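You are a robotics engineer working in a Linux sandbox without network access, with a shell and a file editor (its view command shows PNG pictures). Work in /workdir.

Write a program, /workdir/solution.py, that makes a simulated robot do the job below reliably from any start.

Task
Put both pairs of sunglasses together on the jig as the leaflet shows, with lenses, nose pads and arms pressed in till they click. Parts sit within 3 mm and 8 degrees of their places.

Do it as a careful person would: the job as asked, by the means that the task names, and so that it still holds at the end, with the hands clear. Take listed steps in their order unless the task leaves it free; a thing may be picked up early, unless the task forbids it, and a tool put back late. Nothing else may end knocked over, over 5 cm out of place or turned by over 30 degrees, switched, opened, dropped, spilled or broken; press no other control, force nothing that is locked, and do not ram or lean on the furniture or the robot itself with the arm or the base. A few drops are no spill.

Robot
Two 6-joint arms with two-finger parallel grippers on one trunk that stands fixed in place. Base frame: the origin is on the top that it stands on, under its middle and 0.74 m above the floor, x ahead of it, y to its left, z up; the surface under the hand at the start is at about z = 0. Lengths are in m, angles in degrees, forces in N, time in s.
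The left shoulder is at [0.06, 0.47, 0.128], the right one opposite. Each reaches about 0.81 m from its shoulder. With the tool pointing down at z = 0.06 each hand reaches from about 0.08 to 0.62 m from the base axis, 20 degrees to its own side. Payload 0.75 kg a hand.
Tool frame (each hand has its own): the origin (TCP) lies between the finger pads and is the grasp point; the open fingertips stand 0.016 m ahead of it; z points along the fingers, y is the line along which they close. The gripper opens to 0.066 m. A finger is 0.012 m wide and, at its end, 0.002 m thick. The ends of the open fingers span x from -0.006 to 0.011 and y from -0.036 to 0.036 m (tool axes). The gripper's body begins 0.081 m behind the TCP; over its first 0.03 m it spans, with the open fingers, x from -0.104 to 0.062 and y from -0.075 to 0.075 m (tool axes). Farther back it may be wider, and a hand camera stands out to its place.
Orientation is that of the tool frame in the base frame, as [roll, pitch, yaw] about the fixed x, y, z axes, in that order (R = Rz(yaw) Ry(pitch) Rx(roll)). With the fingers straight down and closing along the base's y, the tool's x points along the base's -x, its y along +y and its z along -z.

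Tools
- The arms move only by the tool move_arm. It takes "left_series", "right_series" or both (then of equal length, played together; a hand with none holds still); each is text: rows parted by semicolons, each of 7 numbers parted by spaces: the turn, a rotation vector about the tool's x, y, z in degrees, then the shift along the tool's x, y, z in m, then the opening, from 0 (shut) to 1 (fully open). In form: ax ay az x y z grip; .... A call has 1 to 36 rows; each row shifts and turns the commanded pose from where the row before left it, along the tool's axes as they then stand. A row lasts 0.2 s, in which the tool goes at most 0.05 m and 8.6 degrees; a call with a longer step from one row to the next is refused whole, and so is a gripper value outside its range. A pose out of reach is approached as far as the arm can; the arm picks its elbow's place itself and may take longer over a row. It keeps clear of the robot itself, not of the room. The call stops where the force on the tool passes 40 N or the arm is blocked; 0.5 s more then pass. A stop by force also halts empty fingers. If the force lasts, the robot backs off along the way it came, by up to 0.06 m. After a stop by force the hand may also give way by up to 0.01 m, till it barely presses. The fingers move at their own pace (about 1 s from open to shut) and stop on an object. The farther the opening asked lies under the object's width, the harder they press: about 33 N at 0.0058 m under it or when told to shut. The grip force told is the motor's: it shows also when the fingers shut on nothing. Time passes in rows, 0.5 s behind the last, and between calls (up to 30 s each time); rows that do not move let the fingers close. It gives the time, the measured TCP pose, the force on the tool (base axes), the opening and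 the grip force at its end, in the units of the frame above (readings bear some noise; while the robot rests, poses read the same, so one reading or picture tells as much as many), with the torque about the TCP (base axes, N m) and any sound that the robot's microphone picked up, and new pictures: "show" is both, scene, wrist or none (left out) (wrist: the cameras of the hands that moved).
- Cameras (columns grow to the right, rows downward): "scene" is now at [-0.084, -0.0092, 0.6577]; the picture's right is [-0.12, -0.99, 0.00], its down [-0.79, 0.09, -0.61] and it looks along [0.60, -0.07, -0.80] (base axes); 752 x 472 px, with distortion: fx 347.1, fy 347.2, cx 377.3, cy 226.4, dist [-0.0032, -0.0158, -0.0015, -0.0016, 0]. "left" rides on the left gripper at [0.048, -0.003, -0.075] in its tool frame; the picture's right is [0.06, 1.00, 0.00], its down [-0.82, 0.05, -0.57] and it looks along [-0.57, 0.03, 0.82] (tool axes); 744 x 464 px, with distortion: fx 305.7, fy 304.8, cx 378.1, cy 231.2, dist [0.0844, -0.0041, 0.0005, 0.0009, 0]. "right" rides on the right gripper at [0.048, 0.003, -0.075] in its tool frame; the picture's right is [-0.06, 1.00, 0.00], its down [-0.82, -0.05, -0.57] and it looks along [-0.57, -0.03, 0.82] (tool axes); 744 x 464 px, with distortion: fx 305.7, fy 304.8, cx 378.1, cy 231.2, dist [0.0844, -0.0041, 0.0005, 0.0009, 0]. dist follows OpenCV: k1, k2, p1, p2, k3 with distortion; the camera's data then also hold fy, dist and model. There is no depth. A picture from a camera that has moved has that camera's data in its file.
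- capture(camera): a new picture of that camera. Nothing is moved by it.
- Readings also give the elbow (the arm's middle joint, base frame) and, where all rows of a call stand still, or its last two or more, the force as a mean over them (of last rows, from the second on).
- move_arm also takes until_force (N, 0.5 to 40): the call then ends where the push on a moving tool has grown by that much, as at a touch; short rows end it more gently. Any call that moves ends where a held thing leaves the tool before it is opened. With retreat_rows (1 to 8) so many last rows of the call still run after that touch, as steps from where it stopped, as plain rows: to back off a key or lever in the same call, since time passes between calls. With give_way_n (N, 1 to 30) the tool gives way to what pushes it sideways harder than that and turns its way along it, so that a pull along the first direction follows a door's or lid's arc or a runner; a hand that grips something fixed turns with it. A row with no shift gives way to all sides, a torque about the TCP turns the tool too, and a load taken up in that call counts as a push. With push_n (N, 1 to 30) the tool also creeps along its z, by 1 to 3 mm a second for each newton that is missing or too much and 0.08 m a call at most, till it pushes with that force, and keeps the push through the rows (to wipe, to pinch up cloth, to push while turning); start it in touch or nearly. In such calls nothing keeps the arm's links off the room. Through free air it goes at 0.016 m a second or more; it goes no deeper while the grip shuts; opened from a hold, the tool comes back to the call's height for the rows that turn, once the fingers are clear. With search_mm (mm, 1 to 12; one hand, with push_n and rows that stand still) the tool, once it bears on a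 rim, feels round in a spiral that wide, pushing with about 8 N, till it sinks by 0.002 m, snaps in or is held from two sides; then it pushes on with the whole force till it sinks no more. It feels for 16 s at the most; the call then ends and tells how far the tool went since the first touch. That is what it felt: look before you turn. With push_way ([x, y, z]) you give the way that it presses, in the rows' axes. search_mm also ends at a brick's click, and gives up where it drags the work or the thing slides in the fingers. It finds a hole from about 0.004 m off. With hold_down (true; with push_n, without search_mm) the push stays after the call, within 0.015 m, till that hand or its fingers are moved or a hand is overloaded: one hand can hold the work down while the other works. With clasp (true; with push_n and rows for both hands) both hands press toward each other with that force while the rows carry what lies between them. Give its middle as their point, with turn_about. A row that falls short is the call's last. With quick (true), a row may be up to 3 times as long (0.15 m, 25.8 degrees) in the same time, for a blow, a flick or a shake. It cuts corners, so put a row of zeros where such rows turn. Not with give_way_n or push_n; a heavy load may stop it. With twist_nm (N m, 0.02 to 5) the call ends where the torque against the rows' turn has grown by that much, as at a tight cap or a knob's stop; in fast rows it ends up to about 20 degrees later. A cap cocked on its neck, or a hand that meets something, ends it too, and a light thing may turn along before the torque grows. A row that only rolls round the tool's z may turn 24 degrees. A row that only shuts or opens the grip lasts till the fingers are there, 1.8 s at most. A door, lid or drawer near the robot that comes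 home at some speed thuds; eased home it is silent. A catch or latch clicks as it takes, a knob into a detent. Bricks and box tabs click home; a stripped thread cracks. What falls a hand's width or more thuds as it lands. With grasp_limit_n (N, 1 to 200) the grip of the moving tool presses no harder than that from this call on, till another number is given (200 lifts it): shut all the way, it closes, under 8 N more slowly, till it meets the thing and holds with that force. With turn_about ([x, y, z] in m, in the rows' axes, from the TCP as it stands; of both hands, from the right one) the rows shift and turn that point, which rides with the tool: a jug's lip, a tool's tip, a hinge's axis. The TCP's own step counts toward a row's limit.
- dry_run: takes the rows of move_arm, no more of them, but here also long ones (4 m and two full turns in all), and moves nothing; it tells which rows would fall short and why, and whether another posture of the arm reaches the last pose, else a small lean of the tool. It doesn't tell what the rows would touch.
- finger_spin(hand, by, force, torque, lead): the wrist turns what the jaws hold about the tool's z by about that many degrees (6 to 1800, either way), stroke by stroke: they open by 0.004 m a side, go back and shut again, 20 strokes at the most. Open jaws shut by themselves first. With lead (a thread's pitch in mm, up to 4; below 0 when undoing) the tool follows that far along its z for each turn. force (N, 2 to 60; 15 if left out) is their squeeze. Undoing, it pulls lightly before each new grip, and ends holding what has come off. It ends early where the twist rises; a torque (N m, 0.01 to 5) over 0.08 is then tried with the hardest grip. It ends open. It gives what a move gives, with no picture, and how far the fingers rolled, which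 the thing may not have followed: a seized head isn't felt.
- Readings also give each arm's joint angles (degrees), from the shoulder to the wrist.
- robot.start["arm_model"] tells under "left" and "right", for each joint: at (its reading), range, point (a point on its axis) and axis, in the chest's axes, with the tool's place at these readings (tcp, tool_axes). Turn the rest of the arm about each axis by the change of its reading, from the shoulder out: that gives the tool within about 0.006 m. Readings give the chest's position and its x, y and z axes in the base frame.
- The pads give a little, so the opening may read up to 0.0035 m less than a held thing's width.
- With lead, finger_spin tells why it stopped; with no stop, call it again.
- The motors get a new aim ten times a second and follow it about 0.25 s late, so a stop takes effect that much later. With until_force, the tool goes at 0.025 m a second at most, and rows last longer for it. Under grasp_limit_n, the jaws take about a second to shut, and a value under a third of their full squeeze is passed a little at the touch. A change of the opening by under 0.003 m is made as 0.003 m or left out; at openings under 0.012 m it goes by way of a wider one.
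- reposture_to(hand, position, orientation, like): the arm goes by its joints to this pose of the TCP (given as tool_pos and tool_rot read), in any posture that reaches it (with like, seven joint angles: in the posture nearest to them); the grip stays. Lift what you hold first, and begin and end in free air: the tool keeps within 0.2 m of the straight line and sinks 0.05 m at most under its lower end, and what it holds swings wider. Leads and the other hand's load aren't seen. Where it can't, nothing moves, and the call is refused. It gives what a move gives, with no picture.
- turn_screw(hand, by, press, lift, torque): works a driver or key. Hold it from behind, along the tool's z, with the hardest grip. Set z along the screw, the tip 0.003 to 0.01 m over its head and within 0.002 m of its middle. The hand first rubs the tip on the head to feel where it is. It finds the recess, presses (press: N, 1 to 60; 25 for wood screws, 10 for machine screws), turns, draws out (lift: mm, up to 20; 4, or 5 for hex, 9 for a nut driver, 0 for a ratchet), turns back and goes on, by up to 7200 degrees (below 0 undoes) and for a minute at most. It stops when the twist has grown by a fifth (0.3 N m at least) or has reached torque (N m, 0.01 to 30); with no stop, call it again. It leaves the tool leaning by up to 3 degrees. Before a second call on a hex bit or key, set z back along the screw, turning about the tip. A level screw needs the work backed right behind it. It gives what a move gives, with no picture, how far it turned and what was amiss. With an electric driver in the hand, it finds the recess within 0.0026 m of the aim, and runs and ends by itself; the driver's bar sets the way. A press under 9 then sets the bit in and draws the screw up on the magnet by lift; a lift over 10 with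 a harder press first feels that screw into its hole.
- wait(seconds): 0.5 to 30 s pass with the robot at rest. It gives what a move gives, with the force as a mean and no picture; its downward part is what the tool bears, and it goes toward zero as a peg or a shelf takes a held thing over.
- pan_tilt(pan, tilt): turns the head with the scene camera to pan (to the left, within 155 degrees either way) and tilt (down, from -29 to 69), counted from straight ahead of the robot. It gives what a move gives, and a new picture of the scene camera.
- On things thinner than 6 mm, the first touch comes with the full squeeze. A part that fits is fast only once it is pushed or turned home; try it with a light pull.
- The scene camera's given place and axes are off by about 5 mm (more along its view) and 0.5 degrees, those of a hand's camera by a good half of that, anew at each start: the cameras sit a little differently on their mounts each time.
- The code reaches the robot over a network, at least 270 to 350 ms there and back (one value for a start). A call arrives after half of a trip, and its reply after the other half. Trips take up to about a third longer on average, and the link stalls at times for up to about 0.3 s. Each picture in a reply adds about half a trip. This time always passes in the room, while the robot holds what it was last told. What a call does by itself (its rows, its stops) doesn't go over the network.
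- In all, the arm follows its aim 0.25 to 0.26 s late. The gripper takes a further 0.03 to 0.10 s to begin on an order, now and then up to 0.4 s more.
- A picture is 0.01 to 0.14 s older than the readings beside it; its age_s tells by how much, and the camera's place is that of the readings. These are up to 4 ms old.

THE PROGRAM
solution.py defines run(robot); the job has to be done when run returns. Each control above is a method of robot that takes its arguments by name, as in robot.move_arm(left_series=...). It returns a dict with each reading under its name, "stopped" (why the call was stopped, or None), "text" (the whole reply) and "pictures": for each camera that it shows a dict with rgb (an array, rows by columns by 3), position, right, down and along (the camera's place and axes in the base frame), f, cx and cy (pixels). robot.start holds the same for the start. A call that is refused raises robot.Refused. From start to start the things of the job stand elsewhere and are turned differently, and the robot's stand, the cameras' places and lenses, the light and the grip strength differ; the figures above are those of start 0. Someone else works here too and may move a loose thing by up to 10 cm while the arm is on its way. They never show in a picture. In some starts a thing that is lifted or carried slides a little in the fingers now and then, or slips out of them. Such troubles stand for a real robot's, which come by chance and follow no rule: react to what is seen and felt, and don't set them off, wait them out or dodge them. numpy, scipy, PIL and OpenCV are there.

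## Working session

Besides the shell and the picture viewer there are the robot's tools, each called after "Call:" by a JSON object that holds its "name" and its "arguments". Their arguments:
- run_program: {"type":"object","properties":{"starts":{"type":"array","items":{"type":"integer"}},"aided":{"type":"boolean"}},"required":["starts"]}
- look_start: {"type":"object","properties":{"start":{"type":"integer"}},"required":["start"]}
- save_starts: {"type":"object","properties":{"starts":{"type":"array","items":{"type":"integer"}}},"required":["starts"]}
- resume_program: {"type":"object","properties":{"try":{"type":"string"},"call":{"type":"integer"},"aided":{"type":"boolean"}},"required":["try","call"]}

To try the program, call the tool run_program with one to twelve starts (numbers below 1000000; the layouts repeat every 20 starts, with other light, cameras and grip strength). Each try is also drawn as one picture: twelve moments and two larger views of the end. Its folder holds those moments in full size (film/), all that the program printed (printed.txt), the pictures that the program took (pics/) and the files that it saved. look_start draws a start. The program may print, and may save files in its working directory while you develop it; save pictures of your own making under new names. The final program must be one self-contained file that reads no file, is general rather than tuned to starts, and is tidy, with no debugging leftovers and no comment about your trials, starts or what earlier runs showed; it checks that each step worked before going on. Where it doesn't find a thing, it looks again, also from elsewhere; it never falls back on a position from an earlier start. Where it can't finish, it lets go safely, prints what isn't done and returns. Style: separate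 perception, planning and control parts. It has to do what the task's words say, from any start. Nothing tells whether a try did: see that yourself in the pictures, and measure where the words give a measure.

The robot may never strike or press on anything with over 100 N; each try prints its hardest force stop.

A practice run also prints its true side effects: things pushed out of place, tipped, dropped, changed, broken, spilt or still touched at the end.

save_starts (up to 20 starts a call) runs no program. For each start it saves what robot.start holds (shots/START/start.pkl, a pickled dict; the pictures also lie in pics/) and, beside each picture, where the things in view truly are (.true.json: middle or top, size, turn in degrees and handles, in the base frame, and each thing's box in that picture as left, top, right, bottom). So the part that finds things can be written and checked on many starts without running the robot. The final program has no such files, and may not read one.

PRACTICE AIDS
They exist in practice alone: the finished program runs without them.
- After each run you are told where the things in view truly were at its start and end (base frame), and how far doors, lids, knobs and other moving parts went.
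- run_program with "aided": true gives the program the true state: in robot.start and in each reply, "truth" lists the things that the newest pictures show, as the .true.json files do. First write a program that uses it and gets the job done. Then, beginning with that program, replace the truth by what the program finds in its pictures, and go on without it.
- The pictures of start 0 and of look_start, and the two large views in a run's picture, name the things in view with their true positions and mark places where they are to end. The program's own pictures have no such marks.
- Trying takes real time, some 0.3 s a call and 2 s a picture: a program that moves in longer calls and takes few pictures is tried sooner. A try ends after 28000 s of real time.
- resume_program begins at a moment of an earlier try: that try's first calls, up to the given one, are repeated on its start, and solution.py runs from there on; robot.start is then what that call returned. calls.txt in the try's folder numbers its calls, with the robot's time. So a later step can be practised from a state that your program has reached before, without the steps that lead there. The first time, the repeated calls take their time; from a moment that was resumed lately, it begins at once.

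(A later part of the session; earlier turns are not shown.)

Call:
{"name": "run_program", "arguments": {"starts": [102,103,104,106,108,109,111,114], "aided": true}}

```text
start 102: the program ran to its end; ended at 881 s after 423 calls; force stops 0; side effects: none; picture: runs/040_start102/film.png
truly, at the start (base frame, m): tortoiseshell sunglasses front middle [0.277, 0.3, 0.026], turned -93.0 degrees; coral sunglasses front middle [0.244, -0.307, 0.026], turned -97.0 degrees; green lens middle [0.343, 0.346, 0.023], turned -93.0 degrees; green lens middle [0.337, 0.246, 0.023], turned -93.0 degrees; orange nose pad middle [0.339, 0.296, 0.025], turned -93.0 degrees; tortoiseshell sunglasses arm middle [0.386, 0.328, 0.08], turned -93.0 degrees; tortoiseshell sunglasses arm middle [0.382, 0.258, 0.08], turned -93.0 degrees; blue lens middle [0.313, -0.266, 0.023], turned -97.0 degrees; blue lens middle [0.3, -0.365, 0.023], turned -97.0 degrees; white nose pad middle [0.306, -0.315, 0.025], turned -97.0 degrees; coral sunglasses arm middle [0.355, -0.286, 0.08], turned -97.0 degrees; coral sunglasses arm middle [0.346, -0.356, 0.08], turned -97.0 degrees; sunglasses jig middle [0.35, 0.0, 0.018], turned -90.0 degrees; tortoiseshell parts board middle [0.332, 0.297, 0.022], turned -93.0 degrees; leaflet middle [0.559, 0.036, 0.133], turned -90.0 degrees; succulent middle [0.65, 0.5, 0.053], turned -75.0 degrees
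truly, at the end (base frame, m): tortoiseshell sunglasses front middle [0.35, 0.084, 0.036], turned -89.0 degrees; coral sunglasses front middle [0.241, -0.307, 0.026], turned -99.0 degrees; green lens middle [0.349, 0.118, 0.034], turned 78.0 degrees; green lens middle [0.351, 0.051, 0.034], turned 103.0 degrees; orange nose pad middle [0.355, 0.085, 0.041], turned -89.0 degrees; tortoiseshell sunglasses arm middle [0.35, 0.15, 0.103], turned -89.0 degrees; tortoiseshell sunglasses arm middle [0.353, 0.019, 0.103], turned -89.0 degrees; blue lens middle [0.313, -0.266, 0.023], turned -97.0 degrees; blue lens middle [0.3, -0.365, 0.023], turned -97.0 degrees; white nose pad middle [0.306, -0.315, 0.025], turned -97.0 degrees; coral sunglasses arm middle [0.355, -0.286, 0.08], turned -97.0 degrees; coral sunglasses arm middle [0.346, -0.356, 0.08], turned -97.0 degrees; coral parts board middle [0.299, -0.314, 0.022], turned -97.0 degrees; tortoiseshell parts board middle [0.328, 0.301, 0.022], turned -92.0 degrees; succulent middle [0.65, 0.5, 0.053], turned -75.0 degrees
Not done: the front is lost
m m m m m m l o o o o o

start 103: the program ran to its end; ended at 629 s after 334 calls; force stops 0; side effects: shades jig was pushed out of place; picture: runs/040_start103/film.png
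truly, at the start (base frame, m): tortoiseshell sunglasses front middle [0.264, 0.32, 0.026], turned -66.0 degrees; coral sunglasses front middle [0.194, -0.351, 0.026], turned -60.0 degrees; green lens middle [0.301, 0.392, 0.023], turned -66.0 degrees; green lens middle [0.342, 0.301, 0.023], turned -66.0 degrees; orange nose pad middle [0.321, 0.346, 0.025], turned -66.0 degrees; tortoiseshell sunglasses arm middle [0.347, 0.396, 0.08], turned -66.0 degrees; tortoiseshell sunglasses arm middle [0.376, 0.332, 0.08], turned -66.0 degrees; blue lens middle [0.224, -0.276, 0.023], turned -60.0 degrees; blue lens middle [0.274, -0.363, 0.023], turned -60.0 degrees; white nose pad middle [0.248, -0.32, 0.025], turned -60.0 degrees; coral sunglasses arm middle [0.27, -0.267, 0.08], turned -60.0 degrees; coral sunglasses arm middle [0.304, -0.328, 0.08], turned -60.0 degrees; sunglasses jig middle [0.35, 0.0, 0.018], turned -90.0 degrees; tortoiseshell parts board middle [0.314, 0.343, 0.022], turned -66.0 degrees; leaflet middle [0.571, -0.027, 0.133], turned -98.0 degrees; coral parts board middle [0.242, -0.324, 0.022], turned -60.0 degrees
truly, at the end (base frame, m): tortoiseshell sunglasses front middle [0.367, 0.01, 0.036], turned -92.0 degrees; coral sunglasses front middle [0.19, -0.353, 0.026], turned -57.0 degrees; green lens middle [0.368, 0.044, 0.034], turned 75.0 degrees; green lens middle [0.365, -0.023, 0.034], turned 102.0 degrees; orange nose pad middle [0.372, 0.01, 0.041], turned -92.0 degrees; tortoiseshell sunglasses arm middle [0.196, 0.167, 0.08], turned -40.0 degrees; tortoiseshell sunglasses arm middle [0.249, 0.122, 0.079], turned -40.0 degrees; blue lens middle [0.224, -0.276, 0.023], turned -60.0 degrees; blue lens middle [0.274, -0.363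, 0.023], turned -60.0 degrees; white nose pad middle [0.248, -0.32, 0.025], turned -60.0 degrees; coral sunglasses arm middle [0.27, -0.267, 0.08], turned -60.0 degrees; coral sunglasses arm middle [0.304, -0.328, 0.08], turned -60.0 degrees; coral parts board middle [0.242, -0.324, 0.022], turned -60.0 degrees; tortoiseshell parts board middle [0.19, 0.105, 0.022], turned -40.0 degrees; sunglasses jig middle [0.363, -0.076, 0.018], turned -92.0 degrees; succulent middle [0.65, 0.5, 0.053], turned -75.0 degrees
Not done: the arm could not be fitted
Not done: the front is not where it was
m m m m l o l o o o o o

start 104: the program ran to its end; ended at 813 s after 423 calls; force stops 0; side effects: none; picture: runs/040_start104/film.png
truly, at the start (base frame, m): tortoiseshell sunglasses front middle [0.104, 0.225, 0.026], turned -89.0 degrees; coral sunglasses front middle [0.258, -0.427, 0.026], turned -86.0 degrees; green lens middle [0.166, 0.276, 0.023], turned -89.0 degrees; green lens middle [0.168, 0.176, 0.023], turned -89.0 degrees; orange nose pad middle [0.166, 0.226, 0.025], turned -89.0 degrees; tortoiseshell sunglasses arm middle [0.211, 0.261, 0.08], turned -89.0 degrees; tortoiseshell sunglasses arm middle [0.211, 0.191, 0.08], turned -89.0 degrees; blue lens middle [0.317, -0.373, 0.023], turned -86.0 degrees; blue lens middle [0.324, -0.472, 0.023], turned -86.0 degrees; white nose pad middle [0.32, -0.423, 0.025], turned -86.0 degrees; coral sunglasses arm middle [0.362, -0.384, 0.08], turned -86.0 degrees; coral sunglasses arm middle [0.367, -0.454, 0.08], turned -86.0 degrees; leaflet middle [0.469, -0.03, 0.133], turned -78.0 degrees; sunglasses jig middle [0.2, -0.1, 0.018], turned -90.0 degrees; tortoiseshell parts board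 middle [0.159, 0.225, 0.022], turned -89.0 degrees; coral parts board middle [0.313, -0.423, 0.022], turned -86.0 degrees
truly, at the end (base frame, m): tortoiseshell sunglasses front middle [0.2, -0.015, 0.036], turned -90.0 degrees; coral sunglasses front middle [0.265, -0.416, 0.026], turned -81.0 degrees; green lens middle [0.2, 0.018, 0.034], turned 78.0 degrees; green lens middle [0.2, -0.049, 0.034], turned 103.0 degrees; orange nose pad middle [0.205, -0.015, 0.041], turned -91.0 degrees; tortoiseshell sunglasses arm middle [0.201, 0.05, 0.103], turned -90.0 degrees; tortoiseshell sunglasses arm middle [0.201, -0.081, 0.103], turned -89.0 degrees; blue lens middle [0.317, -0.373, 0.023], turned -86.0 degrees; blue lens middle [0.324, -0.472, 0.023], turned -86.0 degrees; white nose pad middle [0.32, -0.423, 0.025], turned -86.0 degrees; coral sunglasses arm middle [0.362, -0.384, 0.08], turned -86.0 degrees; coral sunglasses arm middle [0.367, -0.454, 0.08], turned -86.0 degrees; coral parts board middle [0.313, -0.423, 0.022], turned -86.0 degrees; succulent middle [0.5, 0.4, 0.053], turned -75.0 degrees; tortoiseshell parts board middle [0.158, 0.228, 0.022], turned -89.0 degrees; camera middle [0.51, -0.57, 0.044], turned -75.0 degrees
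Not done: the front is lost
m m m m m m l o o o o o

start 106: the program ran to its end; ended at 1653 s after 843 calls; force stops 0; side effects: none; picture: runs/040_start106/film.png
truly, at the start (base frame, m): tortoiseshell sunglasses front middle [0.31, 0.257, 0.026], turned -98.0 degrees; coral sunglasses front middle [0.321, -0.46, 0.026], turned -66.0 degrees; green lens middle [0.38, 0.297, 0.023], turned -98.0 degrees; green lens middle [0.365, 0.198, 0.023], turned -98.0 degrees; orange nose pad middle [0.372, 0.248, 0.025], turned -98.0 degrees; tortoiseshell sunglasses arm middle [0.421, 0.276, 0.08], turned -98.0 degrees; tortoiseshell sunglasses arm middle [0.411, 0.207, 0.08], turned -98.0 degrees; blue lens middle [0.358, -0.388, 0.023], turned -66.0 degrees; blue lens middle [0.399, -0.48, 0.023], turned -66.0 degrees; white nose pad middle [0.378, -0.434, 0.025], turned -66.0 degrees; coral sunglasses arm middle [0.405, -0.384, 0.08], turned -66.0 degrees; coral sunglasses arm middle [0.433, -0.448, 0.08], turned -66.0 degrees; tortoiseshell parts board middle [0.365, 0.249, 0.022], turned -98.0 degrees; sunglasses jig middle [0.35, -0.1, 0.018], turned -90.0 degrees; leaflet middle [0.635, 0.02, 0.133], turned -84.0 degrees; succulent middle [0.65, 0.4, 0.053], turned -75.0 degrees
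truly, at the end (base frame, m): tortoiseshell sunglasses front middle [0.351, -0.016, 0.036], turned -90.0 degrees; coral sunglasses front middle [0.35, -0.186, 0.036], turned -91.0 degrees; green lens middle [0.351, 0.018, 0.034], turned -134.0 degrees; green lens middle [0.351, -0.049, 0.034], turned 103.0 degrees; orange nose pad middle [0.356, -0.016, 0.041], turned -91.0 degrees; tortoiseshell sunglasses arm middle [0.353, 0.05, 0.103], turned -89.0 degrees; tortoiseshell sunglasses arm middle [0.352, -0.081, 0.103], turned -90.0 degrees; blue lens middle [0.35, -0.152, 0.034], turned 71.0 degrees; blue lens middle [0.35, -0.219, 0.034], turned 133.0 degrees; white nose pad middle [0.355, -0.186, 0.041], turned -91.0 degrees; coral sunglasses arm middle [0.352, -0.12, 0.103], turned -91.0 degrees; coral sunglasses arm middle [0.351, -0.252, 0.103], turned -88.0 degrees; coral parts board middle [0.363, -0.437, 0.022], turned -65.0 degrees; tortoiseshell parts board middle [0.356, 0.252, 0.022], turned -97.0 degrees; sunglasses jig middle [0.35, -0.1, 0.018], turned -90.0 degrees; succulent middle [0.65, 0.4, 0.053], turned -75.0 degrees
m m m m m m m m m m m m

start 108: the program ran to its end; ended at 689 s after 378 calls; force stops 0; side effects: none; picture: runs/040_start108/film.png
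truly, at the start (base frame, m): tortoiseshell sunglasses front middle [0.34, 0.211, 0.026], turned -52.0 degrees; coral sunglasses front middle [0.208, -0.409, 0.026], turned -97.0 degrees; green lens middle [0.359, 0.289, 0.023], turned -52.0 degrees; green lens middle [0.421, 0.211, 0.023], turned -52.0 degrees; orange nose pad middle [0.389, 0.25, 0.025], turned -52.0 degrees; tortoiseshell sunglasses arm middle [0.403, 0.305, 0.08], turned -52.0 degrees; tortoiseshell sunglasses arm middle [0.446, 0.25, 0.08], turned -52.0 degrees; blue lens middle [0.277, -0.367, 0.023], turned -97.0 degrees; blue lens middle [0.264, -0.466, 0.023], turned -97.0 degrees; white nose pad middle [0.27, -0.417, 0.025], turned -97.0 degrees; coral sunglasses arm middle [0.319, -0.387, 0.08], turned -97.0 degrees; coral sunglasses arm middle [0.31, -0.457, 0.08], turned -97.0 degrees; sunglasses jig middle [0.35, -0.1, 0.018], turned -90.0 degrees; tortoiseshell parts board middle [0.384, 0.245, 0.022], turned -52.0 degrees; leaflet middle [0.543, -0.132, 0.133], turned -91.0 degrees; coral parts board middle [0.263, -0.416, 0.022], turned -97.0 degrees
truly, at the end (base frame, m): tortoiseshell sunglasses front middle [0.338, 0.22, 0.026], turned -51.0 degrees; coral sunglasses front middle [0.35, -0.184, 0.036], turned -89.0 degrees; green lens middle [0.359, 0.289, 0.023], turned -52.0 degrees; green lens middle [0.421, 0.211, 0.023], turned -52.0 degrees; orange nose pad middle [0.389, 0.25, 0.025], turned -52.0 degrees; tortoiseshell sunglasses arm middle [0.403, 0.305, 0.08], turned -52.0 degrees; tortoiseshell sunglasses arm middle [0.446, 0.25, 0.08], turned -52.0 degrees; blue lens middle [0.35, -0.151, 0.034], turned 79.0 degrees; blue lens middle [0.351, -0.218, 0.034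], turned 103.0 degrees; white nose pad middle [0.356, -0.184, 0.041], turned -89.0 degrees; coral sunglasses arm middle [0.35, -0.119, 0.103], turned -89.0 degrees; coral sunglasses arm middle [0.353, -0.25, 0.103], turned -88.0 degrees; coral parts board middle [0.257, -0.419, 0.022], turned -97.0 degrees; tortoiseshell parts board middle [0.384, 0.245, 0.022], turned -52.0 degrees; sunglasses jig middle [0.35, -0.1, 0.018], turned -90.0 degrees; succulent middle [0.65, 0.4, 0.053], turned -75.0 degrees
Not done: the front is lost
l o o o o o m m m m m m

start 109: the program ran to its end; ended at 1136 s after 582 calls; force stops 0; side effects: tortoise parts board tipped; tortoise arm1 is still touched; picture: runs/040_start109/film.png
truly, at the start (base frame, m): tortoiseshell sunglasses front middle [0.132, 0.188, 0.026], turned -88.0 degrees; coral sunglasses front middle [0.27, -0.431, 0.026], turned -70.0 degrees; green lens middle [0.194, 0.24, 0.023], turned -88.0 degrees; green lens middle [0.197, 0.14, 0.023], turned -88.0 degrees; orange nose pad middle [0.195, 0.19, 0.025], turned -88.0 degrees; tortoiseshell sunglasses arm middle [0.238, 0.227, 0.08], turned -88.0 degrees; tortoiseshell sunglasses arm middle [0.241, 0.157, 0.08], turned -88.0 degrees; blue lens middle [0.312, -0.362, 0.023], turned -70.0 degrees; blue lens middle [0.347, -0.456, 0.023], turned -70.0 degrees; white nose pad middle [0.329, -0.409, 0.025], turned -70.0 degrees; coral sunglasses arm middle [0.359, -0.361, 0.08], turned -70.0 degrees; coral sunglasses arm middle [0.383, -0.426, 0.08], turned -70.0 degrees; sunglasses jig middle [0.3, -0.1, 0.018], turned -90.0 degrees; tortoiseshell parts board middle [0.187, 0.19, 0.022], turned -88.0 degrees; leaflet middle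 [0.588, -0.098, 0.133], turned -96.0 degrees; coral parts board middle [0.322, -0.412, 0.022], turned -70.0 degrees
truly, at the end (base frame, m): tortoiseshell sunglasses front middle [0.3, -0.014, 0.036], turned -89.0 degrees; coral sunglasses front middle [0.3, -0.184, 0.036], turned -89.0 degrees; green lens middle [0.299, 0.019, 0.034], turned 61.0 degrees; green lens middle [0.301, -0.048, 0.034], turned 104.0 degrees; orange nose pad middle [0.211, 0.025, 0.005], turned 5.0 degrees; tortoiseshell sunglasses arm middle [0.309, 0.491, 0.019], turned -87.0 degrees; tortoiseshell sunglasses arm middle [0.264, 0.434, 0.261], turned -93.0 degrees; blue lens middle [0.3, -0.151, 0.034], turned 78.0 degrees; blue lens middle [0.301, -0.218, 0.034], turned 102.0 degrees; white nose pad middle [0.306, -0.184, 0.041], turned -89.0 degrees; coral sunglasses arm middle [0.225, -0.269, 0.095], turned -154.0 degrees; coral sunglasses arm middle [0.163, -0.3, 0.085], turned -154.0 degrees; tortoiseshell parts board middle [0.265, 0.453, 0.081], turned -87.0 degrees; coral parts board middle [0.18, -0.233, 0.034], turned -154.0 degrees; succulent middle [0.6, 0.4, 0.053], turned -75.0 degrees; sunglasses jig middle [0.3, -0.1, 0.018], turned -90.0 degrees
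Not done: the arm could not be fitted
Not done: the arm could not be fitted
m m m l h o m m m m l o

start 111: the program ran to its end; ended at 1560 s after 726 calls; force stops 0; side effects: none; picture: runs/040_start111/film.png
truly, at the start (base frame, m): tortoiseshell sunglasses front middle [0.31, 0.445, 0.026], turned -122.0 degrees; coral sunglasses front middle [0.173, -0.23, 0.026], turned -79.0 degrees; green lens middle [0.39, 0.455, 0.023], turned -122.0 degrees; green lens middle [0.337, 0.37, 0.023], turned -122.0 degrees; orange nose pad middle [0.363, 0.413, 0.025], turned -122.0 degrees; tortoiseshell sunglasses arm middle [0.419, 0.419, 0.08], turned -122.0 degrees; tortoiseshell sunglasses arm middle [0.382, 0.359, 0.08], turned -122.0 degrees; blue lens middle [0.225, -0.169, 0.023], turned -79.0 degrees; blue lens middle [0.245, -0.267, 0.023], turned -79.0 degrees; white nose pad middle [0.235, -0.218, 0.025], turned -79.0 degrees; coral sunglasses arm middle [0.271, -0.175, 0.08], turned -79.0 degrees; coral sunglasses arm middle [0.285, -0.243, 0.08], turned -79.0 degrees; tortoiseshell parts board middle [0.357, 0.417, 0.022], turned -122.0 degrees; camera middle [0.66, -0.37, 0.044], turned -75.0 degrees; coral parts board middle [0.227, -0.219, 0.022], turned -79.0 degrees; succulent middle [0.65, 0.6, 0.053], turned -75.0 degrees
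truly, at the end (base frame, m): tortoiseshell sunglasses front middle [0.422, 0.213, 0.037], turned -25.0 degrees; coral sunglasses front middle [0.169, -0.232, 0.026], turned -79.0 degrees; green lens middle [0.393, 0.226, 0.045], turned 155.0 degrees; green lens middle [0.451, 0.198, 0.028], turned 154.0 degrees; tortoiseshell sunglasses arm middle [0.279, 0.296, 0.003], turned 77.0 degrees; tortoiseshell sunglasses arm middle [0.508, 0.247, 0.016], turned -25.0 degrees; blue lens middle [0.225, -0.169, 0.023], turned -79.0 degrees; blue lens middle [0.245, -0.267, 0.023], turned -79.0 degrees; white nose pad middle [0.235, -0.218, 0.025], turned -79.0 degrees; coral sunglasses arm middle [0.271, -0.175, 0.08], turned -79.0 degrees; coral sunglasses arm middle [0.285, -0.243, 0.08], turned -79.0 degrees; tortoiseshell parts board middle [0.347, 0.417, 0.022], turned -123.0 degrees; coral parts board middle [0.227, -0.219, 0.022], turned -79.0 degrees; sunglasses jig middle [0.35, 0.1, 0.018], turned -90.0 degrees
Not done: the front is not where it was
m m m m m l l o o o o o

start 114: the program ran to its end; ended at 757 s after 469 calls; force stops 0; side effects: none; picture: runs/040_start114/film.png
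truly, at the start (base frame, m): tortoiseshell sunglasses front middle [0.22, 0.2, 0.026], turned -87.0 degrees; coral sunglasses front middle [0.205, -0.429, 0.026], turned -98.0 degrees; green lens middle [0.28, 0.254, 0.023], turned -87.0 degrees; green lens middle [0.286, 0.154, 0.023], turned -87.0 degrees; orange nose pad middle [0.282, 0.204, 0.025], turned -87.0 degrees; tortoiseshell sunglasses arm middle [0.325, 0.241, 0.08], turned -87.0 degrees; tortoiseshell sunglasses arm middle [0.329, 0.171, 0.08], turned -87.0 degrees; blue lens middle [0.275, -0.388, 0.023], turned -98.0 degrees; blue lens middle [0.26, -0.487, 0.023], turned -98.0 degrees; white nose pad middle [0.267, -0.438, 0.025], turned -98.0 degrees; coral sunglasses arm middle [0.316, -0.41, 0.08], turned -98.0 degrees; coral sunglasses arm middle [0.306, -0.479, 0.08], turned -98.0 degrees; tortoiseshell parts board middle [0.275, 0.203, 0.022], turned -87.0 degrees; sunglasses jig middle [0.35, -0.1, 0.018], turned -90.0 degrees; leaflet middle [0.569, -0.207, 0.133], turned -92.0 degrees; coral parts board middle [0.259, -0.437, 0.022], turned -98.0 degrees
truly, at the end (base frame, m): tortoiseshell sunglasses front middle [0.35, -0.016, 0.036], turned -90.0 degrees; coral sunglasses front middle [0.205, -0.429, 0.026], turned -98.0 degrees; green lens middle [0.35, 0.018, 0.034], turned 47.0 degrees; green lens middle [0.35, -0.049, 0.034], turned 103.0 degrees; orange nose pad middle [0.356, -0.016, 0.041], turned -90.0 degrees; tortoiseshell sunglasses arm middle [0.351, 0.05, 0.103], turned -90.0 degrees; tortoiseshell sunglasses arm middle [0.352, -0.081, 0.103], turned -91.0 degrees; blue lens middle [0.275, -0.388, 0.023], turned -98.0 degrees; blue lens middle [0.26, -0.487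, 0.023], turned -98.0 degrees; white nose pad middle [0.267, -0.438, 0.025], turned -98.0 degrees; coral sunglasses arm middle [0.316, -0.41, 0.08], turned -98.0 degrees; coral sunglasses arm middle [0.306, -0.479, 0.08], turned -98.0 degrees; coral parts board middle [0.259, -0.437, 0.022], turned -98.0 degrees; tortoiseshell parts board middle [0.27, 0.209, 0.022], turned -85.0 degrees; leaflet middle [0.569, -0.207, 0.133], turned -92.0 degrees; sunglasses jig middle [0.35, -0.1, 0.018], turned -90.0 degrees
Not done: the front could not be fitted
m m m m m m o o o o o o
```

```bash
cd /workdir; python rep.py 040 300; cat > sec.sh <<'E'
awk -v t="$3" '/^==/{p=($NF+0>=t && $NF+0<t+1)} p' runs/$1_start$2/dev.txt
E
```

```text
runs/040_start102
   t-nose@340 o(0.2,0.8,3.6) o(0.1,1.3,1.4) snap mounted
   c-front@9 !855.8 stopped in row 4 (right hand): the held thing left the tool; the commanded pose i <the held thing left the tool; the comman> <the front is lost>
runs/040_start103
   t-arm@422 <the arm is not between the fingers> <the arm is lost>
   t-arm@485 <the board is not where it was> R <the jig is not where it was> R <the jig is not where it was> R <the board is not where it was>
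   c-front@9 <the front is not where it was>
runs/040_start104
   t-arm@459 o(-0.6,-0.1,6.4) o(-0.2,0.5,0.7) snap mounted
   t-arm@587 o(-1.0,-1.2,7.4) S(0.3,1) o(-0.6,0.7,1.5) snap mounted
   c-front@9 !788.5 stopped in row 1 (right hand): the held thing left the tool; the commanded pose i <the held thing left the tool; the comman> <the front is lost>
runs/040_start106
   t-arm@478 o(-0.0,0.9,6.3) o(-0.8,0.3,6.7) o(-0.2,0.5,6.7) o(2.2,-2.6,1.7) snap mounted
   c-lens@1061 S(1.1,25) laid laid snap mounted
   c-nose@1363 o(-0.2,-0.4,3.7) S(2.1,1) o(-0.1,-0.5,1.6) snap mounted
runs/040_start108
   t-front@4 !66.3 stopped in row 3 (left hand): the held thing left the tool; the commanded pose is  <the held thing left the tool; the comman> <the front is lost>
   c-arm@553 o(-0.2,-0.7,6.7) o(-0.1,-1.2,0.9) snap mounted
runs/040_start109
   t-nose@394 <the nose pad is not where it was>
   t-arm@430 <the jig is not where it was> R <the jig is not where it was> R S(13.0,17) <the jig is not where it was> R S(9.8,8) <the jig is not where it was>
   c-arm@947 !1022.4 None ["right hand out of reach, approached as far as the arm can: row 7 (row 7:  <a pose is out of reach> !1024.5 None ["right hand out of reach, approached as far as the arm can: row 1 (row 1:  !1031.3 stopped in row 14 (right hand): the held thing left the tool; the commanded pos
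   c-arm@1047 <the board is not where it was> R <the board is not where it was> R <the board is not where it was> R <the board is not where it was>
runs/040_start111
   t-arm@443 o(0.0,-0.5,6.1) o(0.8,0.3,6.0) o(-0.4,-0.0,5.8) o(1.2,0.2,5.8) o(-0.3,0.3,5.9) o(1.7,1.0,1.1) snap mounted
   t-arm@745 o(1.1,-0.7,6.7) o(1.2,0.4,6.2) o(0.8,-0.1,7.0) o(0.0,1.4,2.2) o(2.4,0.6,5.5) o(0.5,-0.3,6.4) o(3.2,1.5,6.4) S(2.8,1) o(0.3,0.9,1.9) S(6.9,7) S(4.9,4) S(3.3,2) o(-0.8,0.9,1.9) laid loose <the arm is not where it was>
   c-front@7 <the front is not where it was>
runs/040_start114
   c-front@9 !693.4 None ["right hand out of reach, approached as far as the arm can: row 2 (row 2: t <a pose is out of reach> !711.5 None ["right hand out of reach, approached as far as the arm can: row 2 (row 2: t <a pose is out of reach> !729.2 None ["right hand out of reach, approached as far as th
```

```bash
cd /workdir && sh sec.sh 040 108 4 | cut -c1-200; sh sec.sh 040 102 9 | cut -c1-200; sh sec.sh 040 103 9 | cut -c1-200; sh sec.sh 040 111 7 | cut -c1-200;  sh sec.sh 040 114 9 | cut -c1-250 | head -12
```

```text
== tortoiseshell front [0. 0. 0.] 4.7
    1 jig    0.85 426 [ 2.6  -1.73  1.12 -0.97 -0.96 -1.47]
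    2 board  0.89 967 [ 5.77 -4.94  1.06 -1.24 -0.98 -1.22]
   plan [18.4  4.   0.   0. ]
    3 board  0.87 612 [-2.07  2.08  1.39  0.1   0.83 -0.13]
    3 part   0.83 281 [ 0.02 -0.06 -0.1  -0.09  0.02  0.03]
    4 board  0.91 551 [-0.54  1.01 -0.15 -0.21  0.1   0.05]
    4 part   0.87 332 [-0.   -0.04 -0.08 -0.05  0.05 -0.02]
   settle 2 5s [-0.31  0.66] 2.71 [ 0.43  0.35 -0.06] [-0.3 -0.2]
   settle 3 6s [-0.98  0.33] 2.21 [ 0.13 -0.05 -0.18] [-0.12  0.08]
    5 board  0.87 466 [-0.32  0.49 -0.03 -0.04  0.12 -0.1 ]
    5 part   0.87 355 [ 0.04 -0.04 -0.11 -0.09  0.01 -0.03]
   settle 1 2s [-0.19 -0.47] 0.44 [-0.22 -0.32 -0.31] [-0.09  0.01]
   grip 54.1 [ 0.53  0.87 -0.27  0.16  0.3  -0.29] [ 0.16  0.25 -0.29 -0.11 -0.    0.1 ]
    6 held   0.87 350 [-0.07  0.41  0.24 -0.45  0.14 -0.55]
!! 66.3 stopped in row 3 (left hand): the held thing left the tool; the commanded pose is now the measured one []
tortoiseshell front: stopped in row 3 (left hand): the held thing left the tool; the commanded pose is now the measured one
tortoiseshell front: the front is lost
    7 gone   0.00   0 [0. 0. 0. 0. 0. 0.]
    8 scene  0.00   0 [0. 0. 0. 0. 0. 0.]
== coral front [0. 0. 0.] 9.8
   61 jig    0.70 586 [-11.24   8.18   1.8    0.96  -1.46   3.42]
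   62 board  0.93 1002 [-2.41  5.76  4.68  0.13 -2.11  2.98]
   plan [19.2  0.   0.   0. ]
   63 board  0.92 671 [-2.96  1.9   1.75  0.33  0.52  0.28]
   63 part   0.89 328 [ 0.02 -0.03 -0.15 -0.13 -0.07 -0.02]
   64 board  0.90 611 [-1.18 -0.28 -0.33  0.05  0.05  0.18]
   64 part   0.92 380 [-0.01 -0.04 -0.09 -0.06 -0.06  0.01]
   settle 2 3s [0.33 0.53] 3.18 [-0.96  0.53  0.18] [-0.31 -0.39]
   settle 3 10s [-0.58  0.55] 1.71 [-0.31 -0.3   0.3 ] [ 0.07 -0.21]
   65 board  0.85 519 [-1.35 -0.22 -0.25  0.06  0.06  0.09]
   65 part   0.86 364 [-0.02 -0.06 -0.15 -0.14 -0.01 -0.02]
   settle 8 24s [-0.03  0.1 ] -0.39 [-0.04 -0.52  0.03] [ 0.17 -0.12]
   grip 54.0 [-0.39  1.69 -0.19  0.27  0.19  0.49] [-0.22 -0.09  0.08  0.    0.    0.  ]
   66 held   0.92 377 [-0.63 -0.02  0.5  -0.04  0.26 -1.05]
!! 855.8 stopped in row 4 (right hand): the held thing left the tool; the commanded pose is now the measured one []
coral front: stopped in row 4 (right hand): the held thing left the tool; the commanded pose is now the measured one
coral front: the front is lost
   67 gone   0.00   0 [0. 0. 0. 0. 0. 0.]
   68 scene  0.00   0 [0. 0. 0. 0. 0. 0.]
== coral front [0. 0. 0.] 9.3
   50 jig    0.67 481 [ 18.7  -59.56  -0.57   0.98  -1.74   0.57]
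   51 board  0.93 1024 [16.85  6.49 -1.41 -0.33 -2.09  2.57]
   plan [19.2  0.   0.   0. ]
   52 board  0.90 649 [-3.24  1.19  1.7   0.25  0.64  0.04]
   52 part   0.89 323 [ 0.01 -0.03 -0.14 -0.15 -0.03 -0.03]
   53 board  0.88 578 [-1.4   0.12  0.01 -0.03  0.01  0.06]
   53 part   0.86 348 [ 0.01 -0.04 -0.14 -0.12 -0.06 -0.03]
   settle 1 2s [-0.21 -0.99] 2.99 [-1.29  0.89  0.23] [-0.44 -0.43]
   settle 3 5s [-0.71  0.21] 1.71 [-0.74  0.41  0.17] [ 0.1  -0.36]
   54 board  0.49 297 [-1.46  0.33  0.03  0.05  0.2   0.03]
   54 board  0.84  65 [-1.4   0.32  0.11  0.05  0.29  0.11]
   54 part   0.35 148 [ 0.31  0.02  0.55 -0.47 -0.01 -0.41]
   54 loose  0.44 193 [-2.44 -6.82 -4.08 -0.67 -1.68 -2.72]
coral front: the front is not where it was
   55 gone   0.00   0 [0. 0. 0. 0. 0. 0.]
   56 scene  0.00   0 [0. 0. 0. 0. 0. 0.]
== coral front [0. 0. 0.] 7.7
  120 jig    0.59 339 [ 0.85  0.67  6.06 -1.75 -2.67  1.83]
  120 jig    0.81 340 [ 0.77  0.68  6.17 -1.7  -2.68  1.87]
  121 board  0.95 1030 [ 8.14 -2.64 11.38 -2.26 -2.17  2.  ]
   plan [17.8  7.   0.   0. ]
  122 board  0.85 771 [-8.61  4.51 -0.39  0.04  1.02  0.91]
  122 part   0.85 362 [ 0.02  0.06 -0.15  0.19  0.03 -0.07]
  123 board  0.83 639 [-2.41  2.69  0.37  0.23  0.25  0.48]
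  123 part   0.84 361 [-0.02  0.06 -0.11  0.1  -0.01 -0.04]
   settle 1 2s [-0.69 -1.16] 3.16 [-0.76  0.43 -0.21] [-0.6  -0.37]
   settle 3 5s [-0.53 -0.01] 1.37 [ 0.37 -0.3   0.74] [-0.27 -0.28]
  124 board  0.45 292 [-1.94  1.5   0.61  0.23  0.06  0.32]
  124 board  0.75  60 [-1.98  2.19  0.54  0.18  0.15  0.31]
  124 part   0.34 150 [-0.1  -0.28  0.04  0.26 -0.14  1.01]
  124 loose  0.39 177 [-0.43  7.52 -1.81 -0.69 -3.25  4.22]
coral front: the front is not where it was
  125 gone   0.00   0 [0. 0. 0. 0. 0. 0.]
  126 scene  0.00   0 [0. 0. 0. 0. 0. 0.]
== coral front [0. 0. 0.] 9.9
   56 jig    0.80 672 [ -2.76 -18.1   -2.83  -1.22   3.24  -2.06]
   57 board  0.92 947 [-15.32  -2.8    2.62   0.27   3.76  -1.41]
   plan [19.2  0.   0.   0. ]
   58 board  0.90 606 [ 5.87 -0.2   0.48  0.09  0.89 -0.36]
   58 part   0.90 328 [ 0.04 -0.05 -0.21 -0.19 -0.03 -0.03]
   59 board  0.89 571 [ 3.06 -0.98  0.79 -0.19 -0.02 -0.35]
   59 part   0.90 371 [ 0.   -0.05 -0.1  -0.08 -0.07 -0.02]
!! 693.4 None ["right hand out of reach, approached as far as the arm can: row 2 (row 2: the arm would meet the robot's body; short by 0.004 m and 0.0 degrees)"]
coral front: a pose is out of reach
   plan [19.2  0.   0.   0. ]
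   60 board  0.91 603 [-2.53  1.37  0.23  0.26 -0.04  0.29]
```

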